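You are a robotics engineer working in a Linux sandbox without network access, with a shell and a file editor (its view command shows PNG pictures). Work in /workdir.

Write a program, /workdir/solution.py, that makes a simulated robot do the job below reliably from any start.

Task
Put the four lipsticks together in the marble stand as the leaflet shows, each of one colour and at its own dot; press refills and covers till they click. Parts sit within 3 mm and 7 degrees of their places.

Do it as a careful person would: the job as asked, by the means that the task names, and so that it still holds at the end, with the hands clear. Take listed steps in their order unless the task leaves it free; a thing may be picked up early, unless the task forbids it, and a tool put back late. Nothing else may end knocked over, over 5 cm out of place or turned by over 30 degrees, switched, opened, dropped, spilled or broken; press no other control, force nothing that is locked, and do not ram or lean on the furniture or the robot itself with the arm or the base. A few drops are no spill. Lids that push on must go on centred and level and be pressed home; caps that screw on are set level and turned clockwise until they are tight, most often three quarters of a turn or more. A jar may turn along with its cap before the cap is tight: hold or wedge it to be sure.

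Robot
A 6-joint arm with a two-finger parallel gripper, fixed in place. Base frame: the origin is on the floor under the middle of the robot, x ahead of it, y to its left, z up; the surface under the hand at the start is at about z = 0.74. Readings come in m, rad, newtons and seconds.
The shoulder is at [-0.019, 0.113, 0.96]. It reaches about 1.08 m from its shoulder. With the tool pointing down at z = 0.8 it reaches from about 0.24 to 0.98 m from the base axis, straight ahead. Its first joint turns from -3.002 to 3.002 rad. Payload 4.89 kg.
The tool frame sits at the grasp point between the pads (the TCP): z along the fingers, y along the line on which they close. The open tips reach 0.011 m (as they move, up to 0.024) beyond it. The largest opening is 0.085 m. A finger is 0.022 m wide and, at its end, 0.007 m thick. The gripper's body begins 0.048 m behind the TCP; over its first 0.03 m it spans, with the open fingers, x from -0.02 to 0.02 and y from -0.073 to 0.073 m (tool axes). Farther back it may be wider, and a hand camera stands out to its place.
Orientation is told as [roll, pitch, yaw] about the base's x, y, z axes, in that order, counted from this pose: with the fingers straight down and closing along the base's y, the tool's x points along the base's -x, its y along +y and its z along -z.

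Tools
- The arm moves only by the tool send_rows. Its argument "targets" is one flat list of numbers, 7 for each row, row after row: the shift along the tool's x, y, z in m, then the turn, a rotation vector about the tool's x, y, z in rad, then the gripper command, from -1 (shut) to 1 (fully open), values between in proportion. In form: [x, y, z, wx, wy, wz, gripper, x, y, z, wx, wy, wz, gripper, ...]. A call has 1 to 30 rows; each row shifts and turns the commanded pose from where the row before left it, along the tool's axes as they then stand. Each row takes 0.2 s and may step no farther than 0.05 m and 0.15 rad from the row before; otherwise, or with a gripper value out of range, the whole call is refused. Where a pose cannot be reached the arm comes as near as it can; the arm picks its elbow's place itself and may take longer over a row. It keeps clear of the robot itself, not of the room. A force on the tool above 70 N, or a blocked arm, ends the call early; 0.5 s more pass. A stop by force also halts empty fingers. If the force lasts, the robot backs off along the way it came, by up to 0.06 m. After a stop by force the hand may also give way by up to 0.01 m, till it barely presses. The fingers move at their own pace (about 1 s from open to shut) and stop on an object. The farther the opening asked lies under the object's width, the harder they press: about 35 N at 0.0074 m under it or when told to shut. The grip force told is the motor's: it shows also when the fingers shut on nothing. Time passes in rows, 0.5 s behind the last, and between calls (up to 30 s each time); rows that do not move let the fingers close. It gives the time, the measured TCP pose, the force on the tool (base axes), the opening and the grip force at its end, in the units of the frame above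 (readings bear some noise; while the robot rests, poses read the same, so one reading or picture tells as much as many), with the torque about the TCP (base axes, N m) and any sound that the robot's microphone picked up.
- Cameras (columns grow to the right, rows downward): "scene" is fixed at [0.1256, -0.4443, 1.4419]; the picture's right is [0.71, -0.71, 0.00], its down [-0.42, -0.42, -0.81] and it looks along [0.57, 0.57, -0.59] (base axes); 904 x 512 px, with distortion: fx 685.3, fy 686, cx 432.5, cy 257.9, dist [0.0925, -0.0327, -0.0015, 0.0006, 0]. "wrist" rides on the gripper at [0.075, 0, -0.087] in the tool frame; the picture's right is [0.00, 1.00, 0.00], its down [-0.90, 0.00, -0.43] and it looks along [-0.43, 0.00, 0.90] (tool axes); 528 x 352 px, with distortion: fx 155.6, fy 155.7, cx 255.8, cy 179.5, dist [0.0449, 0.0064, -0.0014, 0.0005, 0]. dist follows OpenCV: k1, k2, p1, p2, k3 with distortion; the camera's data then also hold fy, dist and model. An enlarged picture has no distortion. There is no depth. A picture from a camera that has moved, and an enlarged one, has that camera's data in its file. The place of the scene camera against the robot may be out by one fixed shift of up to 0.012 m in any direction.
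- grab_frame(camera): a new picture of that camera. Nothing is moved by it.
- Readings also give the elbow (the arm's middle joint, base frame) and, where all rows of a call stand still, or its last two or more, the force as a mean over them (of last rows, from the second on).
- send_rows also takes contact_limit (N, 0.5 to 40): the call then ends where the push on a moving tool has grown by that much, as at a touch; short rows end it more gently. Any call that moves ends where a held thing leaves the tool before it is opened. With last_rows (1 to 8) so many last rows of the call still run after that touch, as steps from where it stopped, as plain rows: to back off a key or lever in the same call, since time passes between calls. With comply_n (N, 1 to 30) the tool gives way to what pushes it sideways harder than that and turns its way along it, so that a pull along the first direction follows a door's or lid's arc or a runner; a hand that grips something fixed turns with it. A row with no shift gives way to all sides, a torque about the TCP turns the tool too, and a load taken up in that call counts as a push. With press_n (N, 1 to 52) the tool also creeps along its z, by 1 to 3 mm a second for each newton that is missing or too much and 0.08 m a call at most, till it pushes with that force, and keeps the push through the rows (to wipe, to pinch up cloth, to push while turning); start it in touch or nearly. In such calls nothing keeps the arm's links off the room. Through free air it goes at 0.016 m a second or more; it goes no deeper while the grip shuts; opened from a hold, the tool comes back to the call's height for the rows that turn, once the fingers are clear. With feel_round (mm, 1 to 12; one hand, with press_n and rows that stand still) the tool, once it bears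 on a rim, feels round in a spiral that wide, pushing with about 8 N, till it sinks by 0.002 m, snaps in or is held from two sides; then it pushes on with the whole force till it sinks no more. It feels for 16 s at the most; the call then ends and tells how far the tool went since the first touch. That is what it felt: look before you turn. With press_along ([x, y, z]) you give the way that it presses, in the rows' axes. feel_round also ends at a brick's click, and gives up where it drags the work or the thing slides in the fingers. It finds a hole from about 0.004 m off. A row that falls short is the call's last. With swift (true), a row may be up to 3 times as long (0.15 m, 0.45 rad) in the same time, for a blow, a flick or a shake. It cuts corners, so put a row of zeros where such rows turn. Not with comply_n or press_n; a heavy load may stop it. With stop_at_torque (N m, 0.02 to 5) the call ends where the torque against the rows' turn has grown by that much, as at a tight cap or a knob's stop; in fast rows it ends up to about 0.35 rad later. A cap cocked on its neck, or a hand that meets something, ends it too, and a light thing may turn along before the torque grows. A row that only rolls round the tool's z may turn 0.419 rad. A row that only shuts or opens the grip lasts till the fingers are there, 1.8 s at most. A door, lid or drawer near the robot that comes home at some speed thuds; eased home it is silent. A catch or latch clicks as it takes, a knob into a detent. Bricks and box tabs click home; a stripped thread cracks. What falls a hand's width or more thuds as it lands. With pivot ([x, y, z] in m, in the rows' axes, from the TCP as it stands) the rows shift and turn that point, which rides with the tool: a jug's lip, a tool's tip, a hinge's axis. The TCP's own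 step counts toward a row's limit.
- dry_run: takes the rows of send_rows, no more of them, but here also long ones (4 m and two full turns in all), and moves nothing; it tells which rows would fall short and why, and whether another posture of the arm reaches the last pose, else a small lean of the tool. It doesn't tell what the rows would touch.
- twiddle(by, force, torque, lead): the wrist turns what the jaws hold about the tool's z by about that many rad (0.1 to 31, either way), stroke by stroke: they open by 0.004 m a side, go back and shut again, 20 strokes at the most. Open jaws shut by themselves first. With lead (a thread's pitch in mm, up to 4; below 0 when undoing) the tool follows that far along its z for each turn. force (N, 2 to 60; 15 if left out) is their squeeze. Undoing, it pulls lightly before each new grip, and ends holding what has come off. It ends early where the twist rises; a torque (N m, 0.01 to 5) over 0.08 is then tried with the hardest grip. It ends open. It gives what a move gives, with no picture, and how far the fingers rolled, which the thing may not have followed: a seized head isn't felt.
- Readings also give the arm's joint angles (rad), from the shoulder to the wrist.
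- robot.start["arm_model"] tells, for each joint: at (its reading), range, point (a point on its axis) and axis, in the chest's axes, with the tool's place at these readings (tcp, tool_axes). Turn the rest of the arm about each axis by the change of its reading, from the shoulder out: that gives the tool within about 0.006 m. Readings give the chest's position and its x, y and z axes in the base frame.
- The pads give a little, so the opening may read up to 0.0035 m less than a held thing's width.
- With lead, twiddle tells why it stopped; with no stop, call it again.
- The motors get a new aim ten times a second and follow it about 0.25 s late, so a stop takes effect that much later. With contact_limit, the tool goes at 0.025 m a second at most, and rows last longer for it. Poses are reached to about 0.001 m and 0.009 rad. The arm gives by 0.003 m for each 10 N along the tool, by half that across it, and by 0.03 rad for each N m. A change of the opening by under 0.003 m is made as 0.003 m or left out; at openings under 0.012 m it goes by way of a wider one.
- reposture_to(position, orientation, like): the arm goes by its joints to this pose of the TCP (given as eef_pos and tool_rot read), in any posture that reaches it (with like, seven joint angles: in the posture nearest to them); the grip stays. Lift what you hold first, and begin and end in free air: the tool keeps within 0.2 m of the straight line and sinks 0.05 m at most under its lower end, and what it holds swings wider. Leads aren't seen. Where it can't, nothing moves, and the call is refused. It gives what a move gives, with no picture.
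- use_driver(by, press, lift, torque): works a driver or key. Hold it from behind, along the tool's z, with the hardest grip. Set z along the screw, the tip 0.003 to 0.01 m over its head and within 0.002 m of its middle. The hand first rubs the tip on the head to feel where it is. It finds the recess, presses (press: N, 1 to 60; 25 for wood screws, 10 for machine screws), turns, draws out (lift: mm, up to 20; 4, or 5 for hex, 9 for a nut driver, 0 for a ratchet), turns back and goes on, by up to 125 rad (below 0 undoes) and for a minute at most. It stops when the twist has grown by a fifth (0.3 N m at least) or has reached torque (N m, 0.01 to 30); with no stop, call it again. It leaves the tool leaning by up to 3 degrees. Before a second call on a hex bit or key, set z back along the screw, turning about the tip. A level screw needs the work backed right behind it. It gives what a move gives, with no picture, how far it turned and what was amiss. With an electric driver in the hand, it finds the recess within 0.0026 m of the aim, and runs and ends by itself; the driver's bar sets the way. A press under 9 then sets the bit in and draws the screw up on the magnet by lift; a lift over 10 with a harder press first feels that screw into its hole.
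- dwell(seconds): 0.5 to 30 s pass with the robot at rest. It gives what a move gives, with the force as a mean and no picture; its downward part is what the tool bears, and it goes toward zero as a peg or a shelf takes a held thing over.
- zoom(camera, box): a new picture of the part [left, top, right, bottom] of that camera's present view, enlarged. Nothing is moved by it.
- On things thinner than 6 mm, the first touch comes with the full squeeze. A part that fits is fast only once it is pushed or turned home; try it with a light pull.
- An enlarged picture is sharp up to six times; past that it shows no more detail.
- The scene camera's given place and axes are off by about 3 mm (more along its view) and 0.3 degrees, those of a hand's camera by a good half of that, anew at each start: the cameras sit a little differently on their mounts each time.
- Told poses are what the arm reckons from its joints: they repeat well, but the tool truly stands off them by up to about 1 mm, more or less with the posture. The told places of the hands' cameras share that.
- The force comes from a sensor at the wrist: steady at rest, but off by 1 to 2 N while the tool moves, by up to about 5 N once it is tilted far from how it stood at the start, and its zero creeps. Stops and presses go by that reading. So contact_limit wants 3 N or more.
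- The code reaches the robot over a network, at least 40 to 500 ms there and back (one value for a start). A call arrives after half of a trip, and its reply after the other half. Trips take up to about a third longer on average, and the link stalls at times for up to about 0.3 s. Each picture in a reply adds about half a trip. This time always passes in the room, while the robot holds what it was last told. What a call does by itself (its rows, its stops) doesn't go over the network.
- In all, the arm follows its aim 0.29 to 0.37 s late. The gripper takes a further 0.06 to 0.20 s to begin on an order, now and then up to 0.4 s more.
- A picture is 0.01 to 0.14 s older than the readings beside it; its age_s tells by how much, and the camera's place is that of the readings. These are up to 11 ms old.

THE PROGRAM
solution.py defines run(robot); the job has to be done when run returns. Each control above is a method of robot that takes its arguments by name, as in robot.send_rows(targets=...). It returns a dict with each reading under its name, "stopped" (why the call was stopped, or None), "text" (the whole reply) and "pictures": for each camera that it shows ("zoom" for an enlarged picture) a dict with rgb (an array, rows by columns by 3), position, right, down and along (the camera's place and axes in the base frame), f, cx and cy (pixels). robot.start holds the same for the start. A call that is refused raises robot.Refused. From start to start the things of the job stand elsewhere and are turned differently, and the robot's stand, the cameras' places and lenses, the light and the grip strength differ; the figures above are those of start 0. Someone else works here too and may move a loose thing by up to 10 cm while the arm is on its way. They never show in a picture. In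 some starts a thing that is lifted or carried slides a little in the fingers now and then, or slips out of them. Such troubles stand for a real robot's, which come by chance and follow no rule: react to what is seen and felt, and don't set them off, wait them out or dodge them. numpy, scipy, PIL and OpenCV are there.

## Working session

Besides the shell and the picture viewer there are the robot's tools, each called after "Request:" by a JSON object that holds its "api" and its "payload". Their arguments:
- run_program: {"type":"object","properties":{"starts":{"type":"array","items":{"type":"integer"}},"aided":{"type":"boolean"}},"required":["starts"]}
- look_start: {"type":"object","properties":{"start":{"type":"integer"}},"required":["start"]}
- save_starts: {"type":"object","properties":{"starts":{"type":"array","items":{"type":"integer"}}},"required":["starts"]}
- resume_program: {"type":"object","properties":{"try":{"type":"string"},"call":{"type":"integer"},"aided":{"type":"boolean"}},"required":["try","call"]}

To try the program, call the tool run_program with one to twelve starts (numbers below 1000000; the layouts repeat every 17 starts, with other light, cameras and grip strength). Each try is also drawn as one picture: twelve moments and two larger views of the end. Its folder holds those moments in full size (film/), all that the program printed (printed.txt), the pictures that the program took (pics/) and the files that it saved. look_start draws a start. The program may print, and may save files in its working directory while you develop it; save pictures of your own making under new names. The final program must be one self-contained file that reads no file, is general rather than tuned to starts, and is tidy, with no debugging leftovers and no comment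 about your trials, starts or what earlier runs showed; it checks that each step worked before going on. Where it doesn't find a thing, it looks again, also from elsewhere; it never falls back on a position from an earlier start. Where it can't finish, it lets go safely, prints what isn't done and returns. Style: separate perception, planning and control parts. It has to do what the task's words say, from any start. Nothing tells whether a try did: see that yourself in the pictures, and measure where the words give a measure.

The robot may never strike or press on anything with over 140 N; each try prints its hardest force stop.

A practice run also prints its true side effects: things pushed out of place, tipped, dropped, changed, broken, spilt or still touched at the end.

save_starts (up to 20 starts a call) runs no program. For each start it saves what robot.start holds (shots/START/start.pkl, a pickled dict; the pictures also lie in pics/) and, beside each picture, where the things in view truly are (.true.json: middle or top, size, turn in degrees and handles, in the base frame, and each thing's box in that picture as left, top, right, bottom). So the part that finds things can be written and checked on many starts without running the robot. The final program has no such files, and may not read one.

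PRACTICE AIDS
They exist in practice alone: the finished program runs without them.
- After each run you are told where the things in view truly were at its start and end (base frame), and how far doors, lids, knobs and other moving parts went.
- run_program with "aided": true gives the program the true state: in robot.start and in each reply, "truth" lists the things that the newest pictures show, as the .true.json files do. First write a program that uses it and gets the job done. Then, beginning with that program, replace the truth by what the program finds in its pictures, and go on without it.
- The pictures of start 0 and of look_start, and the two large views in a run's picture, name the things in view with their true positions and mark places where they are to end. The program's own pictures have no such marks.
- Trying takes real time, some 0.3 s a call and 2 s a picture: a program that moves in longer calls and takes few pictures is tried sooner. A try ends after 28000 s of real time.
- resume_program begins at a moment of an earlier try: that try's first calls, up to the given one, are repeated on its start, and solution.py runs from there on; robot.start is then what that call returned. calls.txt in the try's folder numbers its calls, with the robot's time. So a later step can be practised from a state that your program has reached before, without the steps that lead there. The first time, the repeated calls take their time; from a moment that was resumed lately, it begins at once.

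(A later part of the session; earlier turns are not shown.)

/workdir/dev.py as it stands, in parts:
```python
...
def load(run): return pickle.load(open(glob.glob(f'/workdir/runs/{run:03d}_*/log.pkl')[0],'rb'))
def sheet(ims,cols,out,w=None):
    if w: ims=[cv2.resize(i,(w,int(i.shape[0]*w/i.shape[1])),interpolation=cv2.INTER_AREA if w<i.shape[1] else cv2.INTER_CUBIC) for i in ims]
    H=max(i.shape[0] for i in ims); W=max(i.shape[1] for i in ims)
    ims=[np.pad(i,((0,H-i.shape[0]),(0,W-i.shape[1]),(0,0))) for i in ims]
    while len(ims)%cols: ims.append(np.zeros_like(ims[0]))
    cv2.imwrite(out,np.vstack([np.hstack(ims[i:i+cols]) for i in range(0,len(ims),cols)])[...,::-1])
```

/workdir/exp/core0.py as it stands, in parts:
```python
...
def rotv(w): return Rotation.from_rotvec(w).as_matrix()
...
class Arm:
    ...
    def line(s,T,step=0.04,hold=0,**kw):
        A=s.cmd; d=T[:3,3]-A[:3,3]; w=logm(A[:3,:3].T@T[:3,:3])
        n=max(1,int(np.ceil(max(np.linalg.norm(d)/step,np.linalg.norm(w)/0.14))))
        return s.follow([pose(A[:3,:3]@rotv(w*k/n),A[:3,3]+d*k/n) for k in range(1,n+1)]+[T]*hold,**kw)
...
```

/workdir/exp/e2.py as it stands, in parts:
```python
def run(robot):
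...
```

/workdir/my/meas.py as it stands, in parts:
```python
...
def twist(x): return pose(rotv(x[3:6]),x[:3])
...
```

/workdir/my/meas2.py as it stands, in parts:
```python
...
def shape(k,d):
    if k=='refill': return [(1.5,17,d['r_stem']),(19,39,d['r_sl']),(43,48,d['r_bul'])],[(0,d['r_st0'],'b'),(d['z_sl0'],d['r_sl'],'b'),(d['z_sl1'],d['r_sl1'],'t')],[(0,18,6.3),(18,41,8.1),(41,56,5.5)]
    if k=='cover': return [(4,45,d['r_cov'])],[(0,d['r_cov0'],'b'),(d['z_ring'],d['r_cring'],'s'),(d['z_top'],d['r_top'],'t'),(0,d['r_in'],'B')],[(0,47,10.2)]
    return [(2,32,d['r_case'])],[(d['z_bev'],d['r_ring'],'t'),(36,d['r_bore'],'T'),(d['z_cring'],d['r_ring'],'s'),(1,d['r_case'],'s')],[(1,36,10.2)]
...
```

View /workdir/my/a.png

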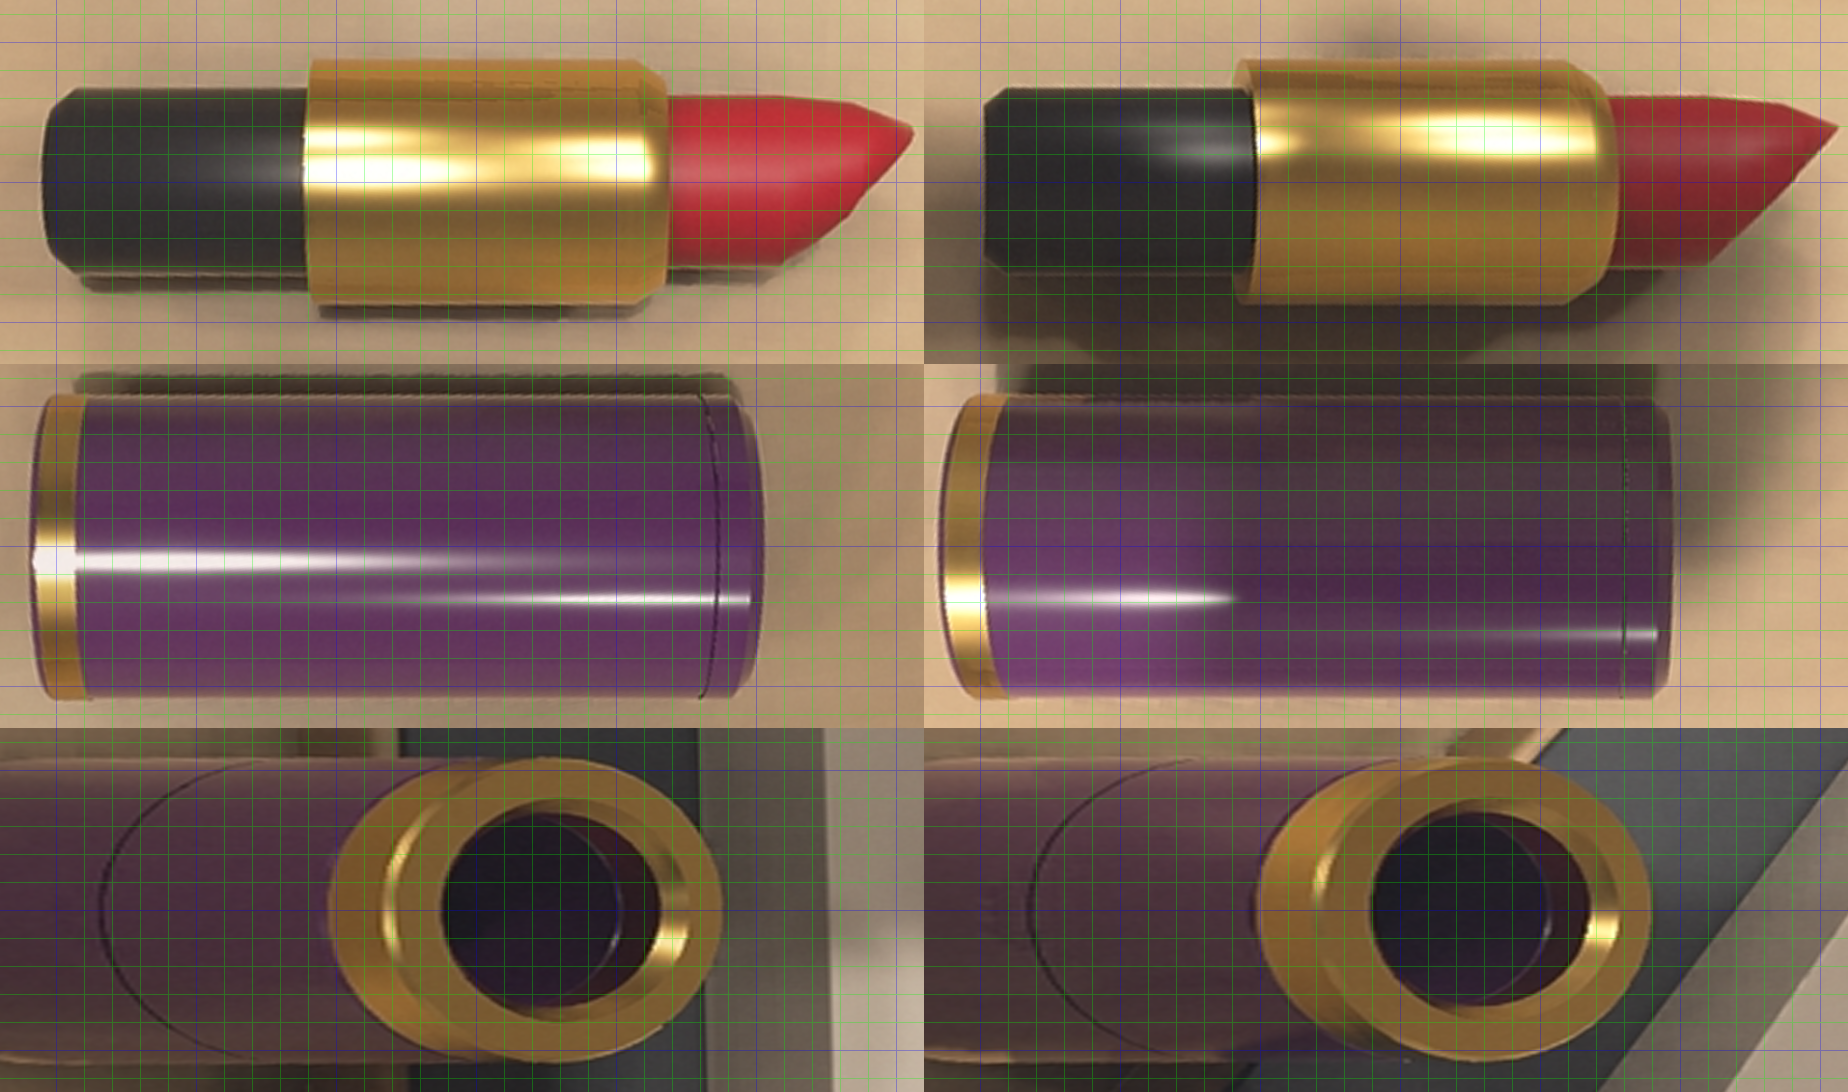

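```bash
cd /workdir; ./py - <<'EOF'
# room relative to the board, from ortho views of the scene camera
exec(open('exp/core0.py').read()); from dev import *
B={1:(.675,.315,0),4:(.625,.315,0),16:(.467,.488,45),2:(.725,.365,0),10:(.675,.315,0),13:(.725,.365,0)}
ims=[]
for s,(x,y,a) in B.items():
    p=pickle.load(open(f'shots/{s}/start.pkl','rb'))['pictures']['scene']
    X,Y=np.meshgrid(np.arange(.5,-.5,-.002),np.arange(.9,-.9,-.002),indexing='ij')
    P=np.c_[X.ravel(),Y.ravel(),0*X.ravel()]@rotv([0,0,np.radians(a)]).T+[x,y,.74]
    c=(P-p['position'])@np.c_[p['right'],p['down'],p['along']]; n=c[:,:2]/c[:,2:]; r2=(n**2).sum(1,keepdims=True); n=n*(1+p['dist'][0]*r2+p['dist'][1]*r2*r2); n[r2[:,0]>1.5]=9
    uv=(n*p['f']+[p['cx'],p['cy']]).reshape(*X.shape,2).astype(np.float32)
    im=cv2.remap(p['rgb'],uv[...,0],uv[...,1],cv2.INTER_LINEAR); g=im.copy()
    for k in range(0,900,50): cv2.line(g,(k,0),(k,500),(0,0,255) if k!=450 else (255,0,0)); cv2.line(g,(0,k),(900,k),(0,0,255) if k!=250 else (255,0,0))
    ims.append(cv2.addWeighted(im,.7,g,.3,0))
sheet(ims,2,'my/a.png')
EOF
```

```text
(no output)
```

View /workdir/my/a.png

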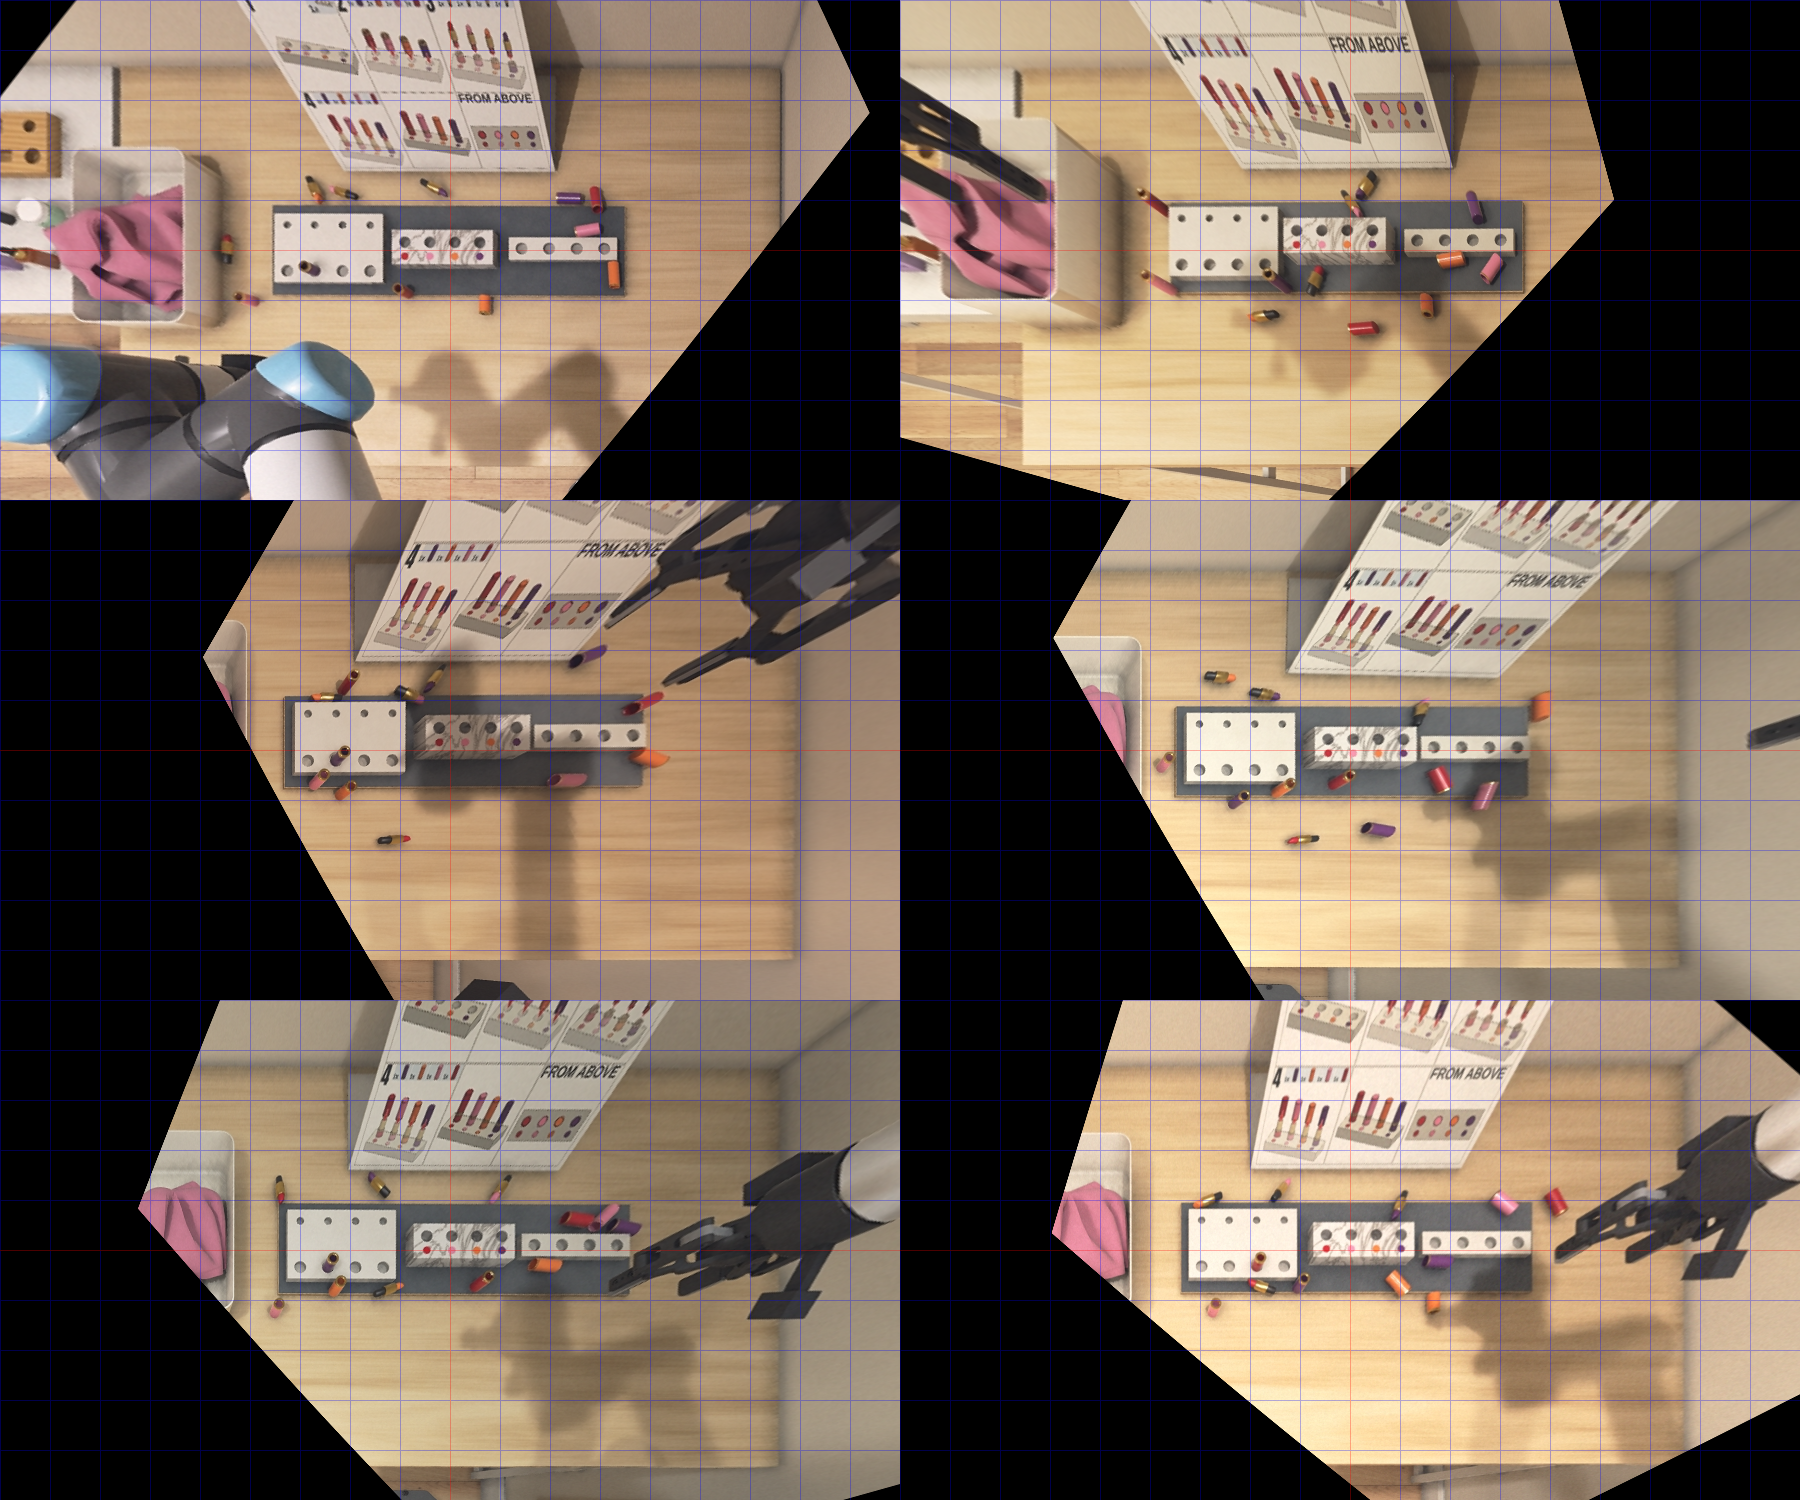

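```bash
mkdir -p /workdir/src && cd /workdir; cat > src/00_head.py <<'EOF'
"""Put four lipsticks together in the marble stand: cases, then refills, then covers.

Sections: geometry, models, perception, planning, control, task.
Lengths are in metres.  A pose is a 4 x 4 matrix in the base frame.  A part's own
frame has its origin at the end that goes down in the stand and its z pointing up.
"""
import itertools
from dataclasses import dataclass, field

import cv2
import numpy as np
from scipy.ndimage import gaussian_filter1d
from scipy.spatial.transform import Rotation

# ======================================================================== geometry

MM = 1e-3
DEG = np.pi / 180
X_AXIS, Y_AXIS, UP = np.eye(3)
TOOL_DOWN = np.diag([-1.0, 1.0, -1.0])


def norm(v):
    return np.linalg.norm(v, axis=-1)


def dot(a, b):
    return np.sum(a * b, axis=-1)


def unit(v):
    v = np.asarray(v, float)
    return v / np.maximum(norm(v), 1e-12)[..., None]


def turn(vector):
    """Rotation matrix of a rotation vector."""
    return Rotation.from_rotvec(vector).as_matrix()


def turn_vector(rotation):
    return Rotation.from_matrix(rotation).as_rotvec()


def angle_between(a, b):
    return np.arccos(np.clip(dot(unit(a), unit(b)), -1, 1))


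def turn_onto(a, b):
    """The smallest rotation that takes direction a to direction b."""
    axis = np.cross(a, b)
    if norm(axis) < 1e-9:
        axis = np.cross(a, [0.6, 0.48, 0.64])
    return turn(unit(axis) * angle_between(a, b))


def heading(angle):
    return np.stack([np.cos(angle), np.sin(angle), np.zeros_like(angle)], axis=-1)


def frame(rotation=np.eye(3), position=(0, 0, 0)):
    rotation, position = np.asarray(rotation), np.asarray(position)
    pose = np.zeros(np.broadcast_shapes(rotation.shape[:-2], position.shape[:-1]) + (4, 4))
    pose[..., :3, :3], pose[..., :3, 3], pose[..., 3, 3] = rotation, position, 1
    return pose


def invert(pose):
    back = np.swapaxes(pose[..., :3, :3], -1, -2)
    return frame(back, -(back @ pose[..., :3, 3:])[..., 0])


def apply(pose, points):
    return np.asarray(points) @ pose[:3, :3].T + pose[:3, 3]


def apply_each(poses, points):
    """Every pose applied to every point: (poses, points, 3)."""
    return points @ np.swapaxes(poses[:, :3, :3], 1, 2) + poses[:, None, :3, 3]


def shifted(pose, shift):
    return frame(pose[..., :3, :3], pose[..., :3, 3] + shift)


def twisted(pose, twist):
    """The pose after a small shift and turn along its own axes."""
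    return pose @ frame(turn(twist[3:]), twist[:3])


def grid(*axes):
    return np.array(list(itertools.product(*axes)), float)


class Box:
    """A box between two corners, given in the axes of a pose."""

    def __init__(self, pose, low, high):
        low, high = np.asarray(low, float), np.asarray(high, float)
        self.pose = pose @ frame(position=(low + high) / 2)
        self.half = (high - low) / 2

    def distance(self, points):
        out = np.abs((points - self.pose[:3, 3]) @ self.pose[:3, :3]) - self.half
        return norm(np.maximum(out, 0)) + np.minimum(out.max(axis=-1), 0)

    def corners(self):
        return apply(self.pose, grid(*[(-h, h) for h in self.half]))


class Cylinder:
    """A cylinder round the z axis of a pose."""

    def __init__(self, pose, low, high, radius):
        self.pose = pose @ frame(position=UP * (low + high) / 2)
        self.half, self.radius = (high - low) / 2, radius

    def distance(self, points):
        local = (points - self.pose[:3, 3]) @ self.pose[:3, :3]
        side, end = norm(local[..., :2]) - self.radius, np.abs(local[..., 2]) - self.half
        return np.hypot(np.maximum(side, 0), np.maximum(end, 0)) + np.minimum(np.maximum(side, end), 0)

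    def corners(self):
        rim = self.radius * heading(np.arange(0, 360, 15) * DEG)
        return apply(self.pose, np.vstack([rim - UP * self.half, rim + UP * self.half]))


def distance_to(solids, points):
    """Signed distance from each point to the nearest solid."""
    nearest = np.full(points.shape[:-1], 1.0)
    for solid in solids:
        np.minimum(nearest, solid.distance(points), out=nearest)
    return nearest


def solids_near(solids, point, reach):
    return [solid for solid in solids if solid.distance(point) < reach]
EOF
cat > src/10_models.py <<'EOF'


# ========================================================================== models
# Shapes only.  Where things are is measured in every run.

def circle_outline(centre, radius, count=32):
    """Points and tangents of a level circle."""
    angles = np.linspace(0, 2 * np.pi, count, endpoint=False)
    return centre + radius * heading(angles), heading(angles + np.pi / 2)


def line_outline(start, end, count=12):
    start, end = np.asarray(start, float), np.asarray(end, float)
    return np.linspace(start, end, count + 2)[1:-1], np.tile(unit(end - start), (count, 1))


def polygon_outline(corners, count=12):
    return joined(line_outline(a, b, count) for a, b in zip(corners, np.roll(corners, -1, axis=0)))


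def top_outline(block):
    (x0, y0, _), (x1, y1, z) = block
    return polygon_outline(np.array([(x0, y0, z), (x1, y0, z), (x1, y1, z), (x0, y1, z)]))


def joined(outlines):
    return tuple(np.vstack(column) for column in zip(*outlines))


# The board's frame: origin on the table under its middle, x towards the leaflet.
BOARD = np.array([(-90, -350, 0), (90, 350, 8)]) * MM
WIDE_TRAY = np.array([(-67, 123, 0), (67, 335, 19.8)]) * MM
NARROW_TRAY = np.array([(-22, -335, 0), (22, -123, 19.8)]) * MM
TRAY_HOLES = [(np.array([x, side * (148 + 54 * k), 19.8]) * MM, radius * MM)
              for x, side, radius in ((-45, 1, 11.5), (45, 1, 7.3), (0, -1, 11.5)) for k in range(4)]
TRAY_HOLE_FLOOR = 11 * MM
BOARD_OUTLINE = joined([top_outline(WIDE_TRAY), top_outline(NARROW_TRAY)]
                       + [circle_outline(*hole) for hole in TRAY_HOLES])
DESK = np.array([(-430, -655, -40), (360, 660, 0)]) * MM      # walls rise at its +x and -y edges
DESK_HEIGHT = 0.74

STAND = np.array([(-36, -97, 8), (30, 97, 34)]) * MM
STAND_HOLES = np.array([(6, y, 34) for y in (-72, -24, 24, 72)]) * MM
STAND_DOTS = np.array([(-21, y, 34) for y in (-72, -24, 24, 72)]) * MM
STAND_OUTLINE = joined([top_outline(STAND)] + [circle_outline(c, 11 * MM) for c in STAND_HOLES]
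                       + [circle_outline(c, 7.2 * MM) for c in STAND_DOTS])

# The arm: link lengths and joint ranges, from the shoulder out.
UPPER_ARM, FOREARM, WRIST_OFFSET, WRIST_LINK, HAND_LENGTH = 0.425, 0.392, 0.134, 0.100, 0.242
JOINT_LOW = np.array([-2.9, -1.5, 0.22, -0.9, 0.45, -2.93])
JOINT_HIGH = np.array([2.9, 1.9, 2.7, 4.5, 2.7, 2.93])
FULL_OPENING = 85 * MM
PAD_HALF_WIDTH, PAD_THICKNESS, PAD_LENGTH = 11 * MM, 7 * MM, 37.5 * MM


def tip_reach(opening):
    """How far the finger tips stand beyond the TCP; they swing forward as they close."""
    sideways = 37.5 * MM - (FULL_OPENING - opening) / 2
    return np.sqrt((57 * MM) ** 2 - sideways ** 2) - 32.5 * MM


def finger_blocks(opening):
    """Corner pairs, in the tool frame, of the boxes that make up both fingers."""
    inner, tip = opening / 2, tip_reach(opening)
    blocks = np.array([[(-11, 0, -37.5), (11, 7, 0)],
                       [(-7.5, 7, -40), (7.5, 14, -6.5)],
                       [(-14, 2, -50), (14, 15, -38)],
                       [(-14, 15, -60), (14, 34, -44)]]) * MM + (0, inner, tip)
    mirrored = blocks * (1, -1, 1)
    mirrored[:, :, 1] = mirrored[:, ::-1, 1]
    return np.vstack([blocks, mirrored])


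def hand_balls(opening):
    """Centres and radii, in the tool frame, of balls that cover the hand behind the fingers."""
    knuckle = np.array([0, opening / 2 + 26 * MM, tip_reach(opening) - 52 * MM])
    elbow = np.array([0, 60 * MM + opening / 15, -70 * MM - opening / 6])
    links = np.linspace(knuckle, elbow, 5)[1:]
    balls = [(*centre * (1, side, 1), 15 * MM) for centre in links for side in (1, -1)]
    palm = [(0, y, z, 21) for y in (-24, 0, 24) for z in (-52, -72, -90)]
    barrel = [(x, y, z, 22) for x, y in ((20, 0), (-20, 0), (0, 20), (0, -20)) for z in (-118, -140)]
    flange = [(0, 0, z, 42) for z in (-165, -200, -240, -265)]
    camera = [(x, y, z, 14) for x, z in ((74, -99), (86, -94), (88, -108), (58, -112)) for y in (-7, 7)]
    side_box = [(-45, y, z, 14) for y in (-8, 8) for z in (-93, -112)]
    balls = np.vstack([balls, np.array(palm + barrel + flange + camera + side_box) * MM])
    return balls[:, :3], balls[:, 3]
EOF
cat > src/20_views.py <<'EOF'


# ====================================================================== perception

def camera_pose(picture):
    axes = np.column_stack([picture["right"], picture["down"], picture["along"]])
    return frame(Rotation.from_matrix(axes).as_matrix(), picture["position"])


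class View:
    """One picture, with the camera pose that it was taken from."""

    def __init__(self, picture, mount=np.eye(4), tool=None, opening=FULL_OPENING):
        self.rgb = np.asarray(picture["rgb"], np.float32)
        self.told = camera_pose(picture)
        self.pose = self.told @ mount
        self.focal = picture["f"]
        self.centre = np.array([picture["cx"], picture["cy"]]) - 0.5
        self.radial = picture.get("dist", (0, 0))[:2]
        self.size = np.array(self.rgb.shape[1::-1])
        self.tool = tool
        self.free = np.ones(self.rgb.shape[:2], np.float32)
        if tool is not None:
            for low, high in finger_blocks(opening):
                self.hide(Box(tool, low - MM, high + MM).corners())
            self.hide(Box(tool, np.array([-20, -75, -100]) * MM, np.array([20, 75, -38]) * MM).corners())

    def project(self, points):
        """Pixels of the points; those behind the camera land far outside."""
        local = (points - self.pose[:3, 3]) @ self.pose[:3, :3]
        flat = local[..., :2] / np.maximum(local[..., 2:], 1e-3)
        if self.radial[0]:
            spread = np.minimum(dot(flat, flat), 4)[..., None]
            flat = flat * (1 + self.radial[0] * spread + self.radial[1] * spread ** 2 * (spread < 2))
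        return np.clip(self.focal * flat + self.centre, -1e4, 1e4)

    def hide(self, corners):
        """Mark the outline of a near thing as blocking the view."""
        hull = cv2.convexHull(self.project(corners).astype(np.int32))
        cv2.fillConvexPoly(self.free, hull, 0)

    def sample(self, image, pixels, method=cv2.INTER_LINEAR):
        """Values of an image at the pixels (rows, columns, 2); zero outside it."""
        return cv2.remap(image, pixels.astype(np.float32), None, method)

    def sees(self, points):
        pixels = self.project(points).reshape(-1, 1, 2)
        inside = np.all((pixels > 4) & (pixels < self.size - 5), axis=-1)
        return (inside & (self.sample(self.free, pixels) > 0.99)).reshape(points.shape[:-1])

    def find_edges(self, points, tangents, reach):
        """Look across each outline point for the picture's edge, at most `reach` away.

        Returns the direction across the outline, how far along it the edge lies,
        and a weight that is zero where there is no edge.
        """
        rays = points - self.pose[:3, 3]
        across = unit(np.cross(rays, tangents))
        pixels = self.project(points)
        along = unit(self.project(points + 0.1 * MM * tangents) - pixels)
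        normal = along[:, ::-1] * (1, -1)
        scale = dot(self.project(points + 0.1 * MM * across) - pixels, normal) / (0.1 * MM)
        normal, scale = normal * np.sign(scale)[:, None], np.maximum(np.abs(scale), 1)
        span = np.clip(reach * scale, 1.5, 40)[:, None]
        steps = np.arange(-np.ceil(span.max()) - 3, np.ceil(span.max()) + 3.1, 0.5)
        lines = pixels[:, None] + steps[:, None] * normal[:, None]
        profile = sum(self.sample(self.rgb, lines + side * along[:, None], cv2.INTER_CUBIC)
                      for side in (-1.5, 0, 1.5)) / 3
        slope = norm(gaussian_filter1d(profile, 1.4, axis=1, order=1))
        peak = (slope >= np.roll(slope, 1, axis=1)) & (slope > np.roll(slope, -1, axis=1))
        merit = slope * peak * (np.abs(steps) <= span) * np.exp(-(steps / span) ** 2)
        best, row = np.clip(merit.argmax(axis=1), 1, len(steps) - 2), np.arange(len(points))
        before, top, after = (slope[row, best + k] for k in (-1, 0, 1))
        found = steps[best] + np.clip(0.25 * (before - after) / np.minimum(before - 2 * top + after, -1e-6), -0.5, 0.5)
        weight = np.clip((top - 1.5) / 5, 0, 1) * (merit.max(axis=1) > 0)
        return across, found / scale, weight, 1 / scale


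def edge_equations(view, pose, outline, reach, blockers=()):
    """Linear equations for a twist of a body (6) and of the camera's mount (6)."""
    points, tangents = apply(pose, outline[0]), outline[1] @ pose[:3, :3].T
    keep = view.sees(points)
    if len(blockers):
        sight = unit(view.pose[:3, 3] - points)[:, None] * (np.arange(1.5, 70, 3) * MM)[:, None]
        keep &= distance_to(blockers, points[:, None] + sight).min(axis=1) > -0.3 * MM
    if not keep.any():
        return np.zeros((0, 12)), np.zeros(0), np.zeros(0), np.zeros(0)
    points = points[keep]
    across, miss, weight, pixel = view.find_edges(points, tangents[keep], reach)

    def lever(origin):
        axes = origin[:3, :3]
        return np.hstack([across @ axes, np.cross(points - origin[:3, 3], across) @ axes])

    return np.hstack([lever(pose), -lever(view.pose)]), miss, weight, pixel


def solve_edges(equations, reach, spread, drift):
    """Robust least squares with a prior; returns the step and the share of edges that fit."""
    rows, miss, weight, pixel = (np.concatenate(column) for column in zip(*equations))
    noise, prior = 0.1 * MM + 0.5 * pixel, 1 / np.square(spread)
    step = np.zeros(len(spread))
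    rows = rows[:, :len(spread)]
    for softness in (1, 0.5, 0.3, 0.2, 0.2):
        trust = weight / noise ** 2 / (1 + ((miss - rows @ step) / np.maximum(softness * reach, noise / 2)) ** 2)
        step = np.linalg.solve(rows.T @ (rows * trust[:, None]) + np.diag(prior),
                               rows.T @ (trust * miss) - prior * drift)
    fitting = (np.abs(miss - rows @ step) < 0.15 * MM + pixel) & (weight > 0.2)
    return step, fitting.sum() / max(len(miss), 20)


def fit_outline(views, pose, outline_for, reaches, spread, blockers=()):
    """Move a body until its outline lies on the pictures' edges; returns the pose and the fit's share."""
    drift, share = np.zeros(6), 0.0
    for reach in np.array(reaches) * MM:
        equations = [edge_equations(view, pose, outline_for(apply(invert(pose), view.pose[:3, 3])), reach, blockers)
                     for view in views]
        step, share = solve_edges(equations, reach, spread, drift)
        pose, drift = twisted(pose, step), drift + step
    return pose, share


def table_spread(shift, yaw, lift=0.01 * MM, lean=1e-5):
    """Prior for a thing that rests on a level top."""
    return np.array([shift, shift, lift, lean, lean, yaw])


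def calibrate(views, board, stand):
    """Fit the board, the stand and the error of the hand camera's mount together."""
    mount, drift = np.eye(4), np.zeros(18)
    spread = np.concatenate([table_spread(0.02, 0.05, 0.01, 3e-4), [3 * MM] * 3 + [0.006] * 3,
                             table_spread(0.02, 0.05)])
    share = 0.0
    for reach in np.array([8, 6, 4, 3, 2, 1.5, 1, 1]) * MM:
        equations = []
        for view in views:
            rows, *rest = edge_equations(view, board, BOARD_OUTLINE, reach)
            equations.append((np.hstack([rows, 0 * rows[:, :6]]), *rest))
            rows, *rest = edge_equations(view, stand, STAND_OUTLINE, reach)
            shared = rows[:, :6] * (0, 0, 1, 0, 0, 0)
            equations.append((np.hstack([shared, rows[:, 6:], rows[:, :6]]), *rest))
        step, share = solve_edges(equations, reach, spread, drift)
        drift += step
        board, mount, stand = twisted(board, step[:6]), twisted(mount, step[6:12]), twisted(stand, step[12:])
        stand[2, 3] = board[2, 3]
        for view in views:
            view.pose = view.told @ mount
    return board, stand, mount, share


def top_down(view, pose, xs, ys):
    """The picture redrawn on the x-y plane of a pose, with a mask of what it covers."""
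    points = apply(pose, grid(xs, ys, [0])).reshape(len(xs), len(ys), 3)
    pixels = view.project(points)
    return view.sample(view.rgb, pixels), view.sample(view.free, pixels) > 0.99


def match_pattern(view, around, blocks, half_size, search, angles, cell):
    """Find a level pattern of (block, brightness, woodiness) near a pose; returns the pose and the match."""
    def cells(half):
        return np.arange(-round(half / cell), round(half / cell) + 1) * cell

    xs, ys = np.meshgrid(cells(half_size[0]), cells(half_size[1]), indexing="ij")
    pattern = np.zeros((2,) + xs.shape, np.float32)
    for (low, high), *look in blocks:
        pattern[:, (xs >= low[0]) & (xs <= high[0]) & (ys >= low[1]) & (ys <= high[1])] = np.array(look)[:, None]
    best = (around, -1.0)
    for angle in angles:
        pose = twisted(around, [0, 0, 0, 0, 0, angle])
        xs, ys = cells(half_size[0] + search), cells(half_size[1] + search)
        rgb, covered = top_down(view, shifted(pose, UP * 18 * MM), xs, ys)
        if covered.sum() < 100:
            continue
        looks = np.log(rgb.mean(axis=2) + 10), np.clip(np.log((rgb[..., 0] + 10) / (rgb[..., 2] + 10)), -0.3, 1)
        match = sum(cv2.matchTemplate(np.where(covered, look, look[covered].mean()) + 1e-3 * np.float32(xs)[:, None],
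                                      wanted, cv2.TM_CCOEFF_NORMED) for look, wanted in zip(looks, pattern)) / 2
        _, score, _, (column, row) = cv2.minMaxLoc(match)
        if score > best[1]:
            offset = (np.array([row, column]) - (np.array(match.shape) - 1) / 2) * cell
            best = (twisted(pose, [*offset, 0, 0, 0, 0]), score)
    return best


def find_board(view, around, search, angles, cell):
    """The dark board with its white trays, on the wooden desk."""
    blocks = [(DESK, 0.8, 1), (BOARD, 0, 0), (WIDE_TRAY, 1, 0.4), (NARROW_TRAY, 1, 0.4), (STAND, 0.8, 0.4)]
    return match_pattern(view, around, blocks, (0.13, 0.39), search, angles, cell)


def find_stand(view, around, search, angles):
    """The bright stand with its dark holes, on the dark board."""
    holes = [((centre - 9 * MM, centre + 9 * MM), 0.4, 0.4) for centre in STAND_HOLES]
    blocks = [(BOARD, 0, 0), (STAND, 0.8, 0.4)] + holes
    return match_pattern(view, shifted(around, UP * 16 * MM), blocks, (0.05, 0.11), search, angles, 2 * MM)
EOF
cat > my/t_board.py <<'EOF'
import time,pickle
for f in ('00_head','10_models','20_views'): exec(open(f'src/{f}.py').read())
for s in range(17):
    st=pickle.load(open(f'shots/{s}/start.pkl','rb')); out=[]
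    for cam in ('scene','wrist'):
        t=time.time()
        tool=frame(Rotation.from_euler('xyz',st['tool_rot']).as_matrix()@TOOL_DOWN,st['eef_pos']) if cam=='wrist' else None
        v=View(st['pictures'][cam],tool=tool)
        T,sc=find_board(v,frame(position=(0.2,0,DESK_HEIGHT)),0.85,np.arange(-180,180,5)*DEG,0.012)
        T,sc=find_board(v,T,0.03,np.arange(-5,5.1,1)*DEG,0.004)
        out.append(f'{cam} {T[0,3]:.3f} {T[1,3]:.3f} {np.degrees(np.arctan2(T[1,0],T[0,0])):.0f} sc {sc:.2f} t {time.time()-t:.1f}')
    print(s,*out)
EOF
./py my/t_board.py
```

```text
0 scene 0.716 0.072 0 sc 0.66 t 1.0 wrist 0.720 0.068 0 sc 0.58 t 1.0
1 scene 0.672 0.312 0 sc 0.76 t 0.9 wrist 0.668 0.316 -1 sc 0.38 t 1.0
2 scene 0.716 0.372 0 sc 0.67 t 1.0 wrist 0.720 0.364 0 sc 0.67 t 0.9
3 scene 0.716 0.356 0 sc 0.67 t 1.0 wrist 0.720 0.368 0 sc 0.71 t 0.9
4 scene 0.616 0.316 0 sc 0.66 t 0.9 wrist 0.620 0.316 0 sc 0.65 t 0.9
5 scene 0.724 0.260 0 sc 0.82 t 1.0 wrist 0.720 0.268 0 sc 0.57 t 0.9
6 scene 0.330 0.701 45 sc 0.75 t 1.0 wrist 0.322 0.699 45 sc 0.55 t 0.9
7 scene 0.624 -0.396 -45 sc 0.78 t 1.0 wrist 0.624 -0.396 -45 sc 0.47 t 0.9
8 scene 0.616 0.316 0 sc 0.60 t 1.0 wrist 0.616 0.320 0 sc 0.56 t 0.9
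9 scene 0.624 0.264 0 sc 0.57 t 1.0 wrist 0.620 0.268 1 sc 0.54 t 0.9
10 scene 0.668 0.312 0 sc 0.64 t 1.0 wrist 0.668 0.316 -1 sc 0.53 t 0.9
11 scene 0.664 -0.080 0 sc 0.66 t 1.0 wrist 0.676 -0.084 0 sc 0.70 t 0.9
12 scene 0.628 0.360 0 sc 0.74 t 1.0 wrist 0.083 0.010 -175 sc 0.40 t 0.9
13 scene 0.720 0.356 0 sc 0.71 t 0.9 wrist 0.720 0.364 0 sc 0.64 t 0.9
14 scene 0.620 0.264 0 sc 0.74 t 0.9 wrist 0.090 0.107 -180 sc 0.36 t 0.9
15 scene 0.636 0.260 0 sc 0.65 t 0.9 wrist 0.075 -0.045 172 sc 0.39 t 0.9
16 scene 0.477 0.486 45 sc 0.69 t 0.9 wrist 0.466 0.481 44 sc 0.66 t 0.9
```

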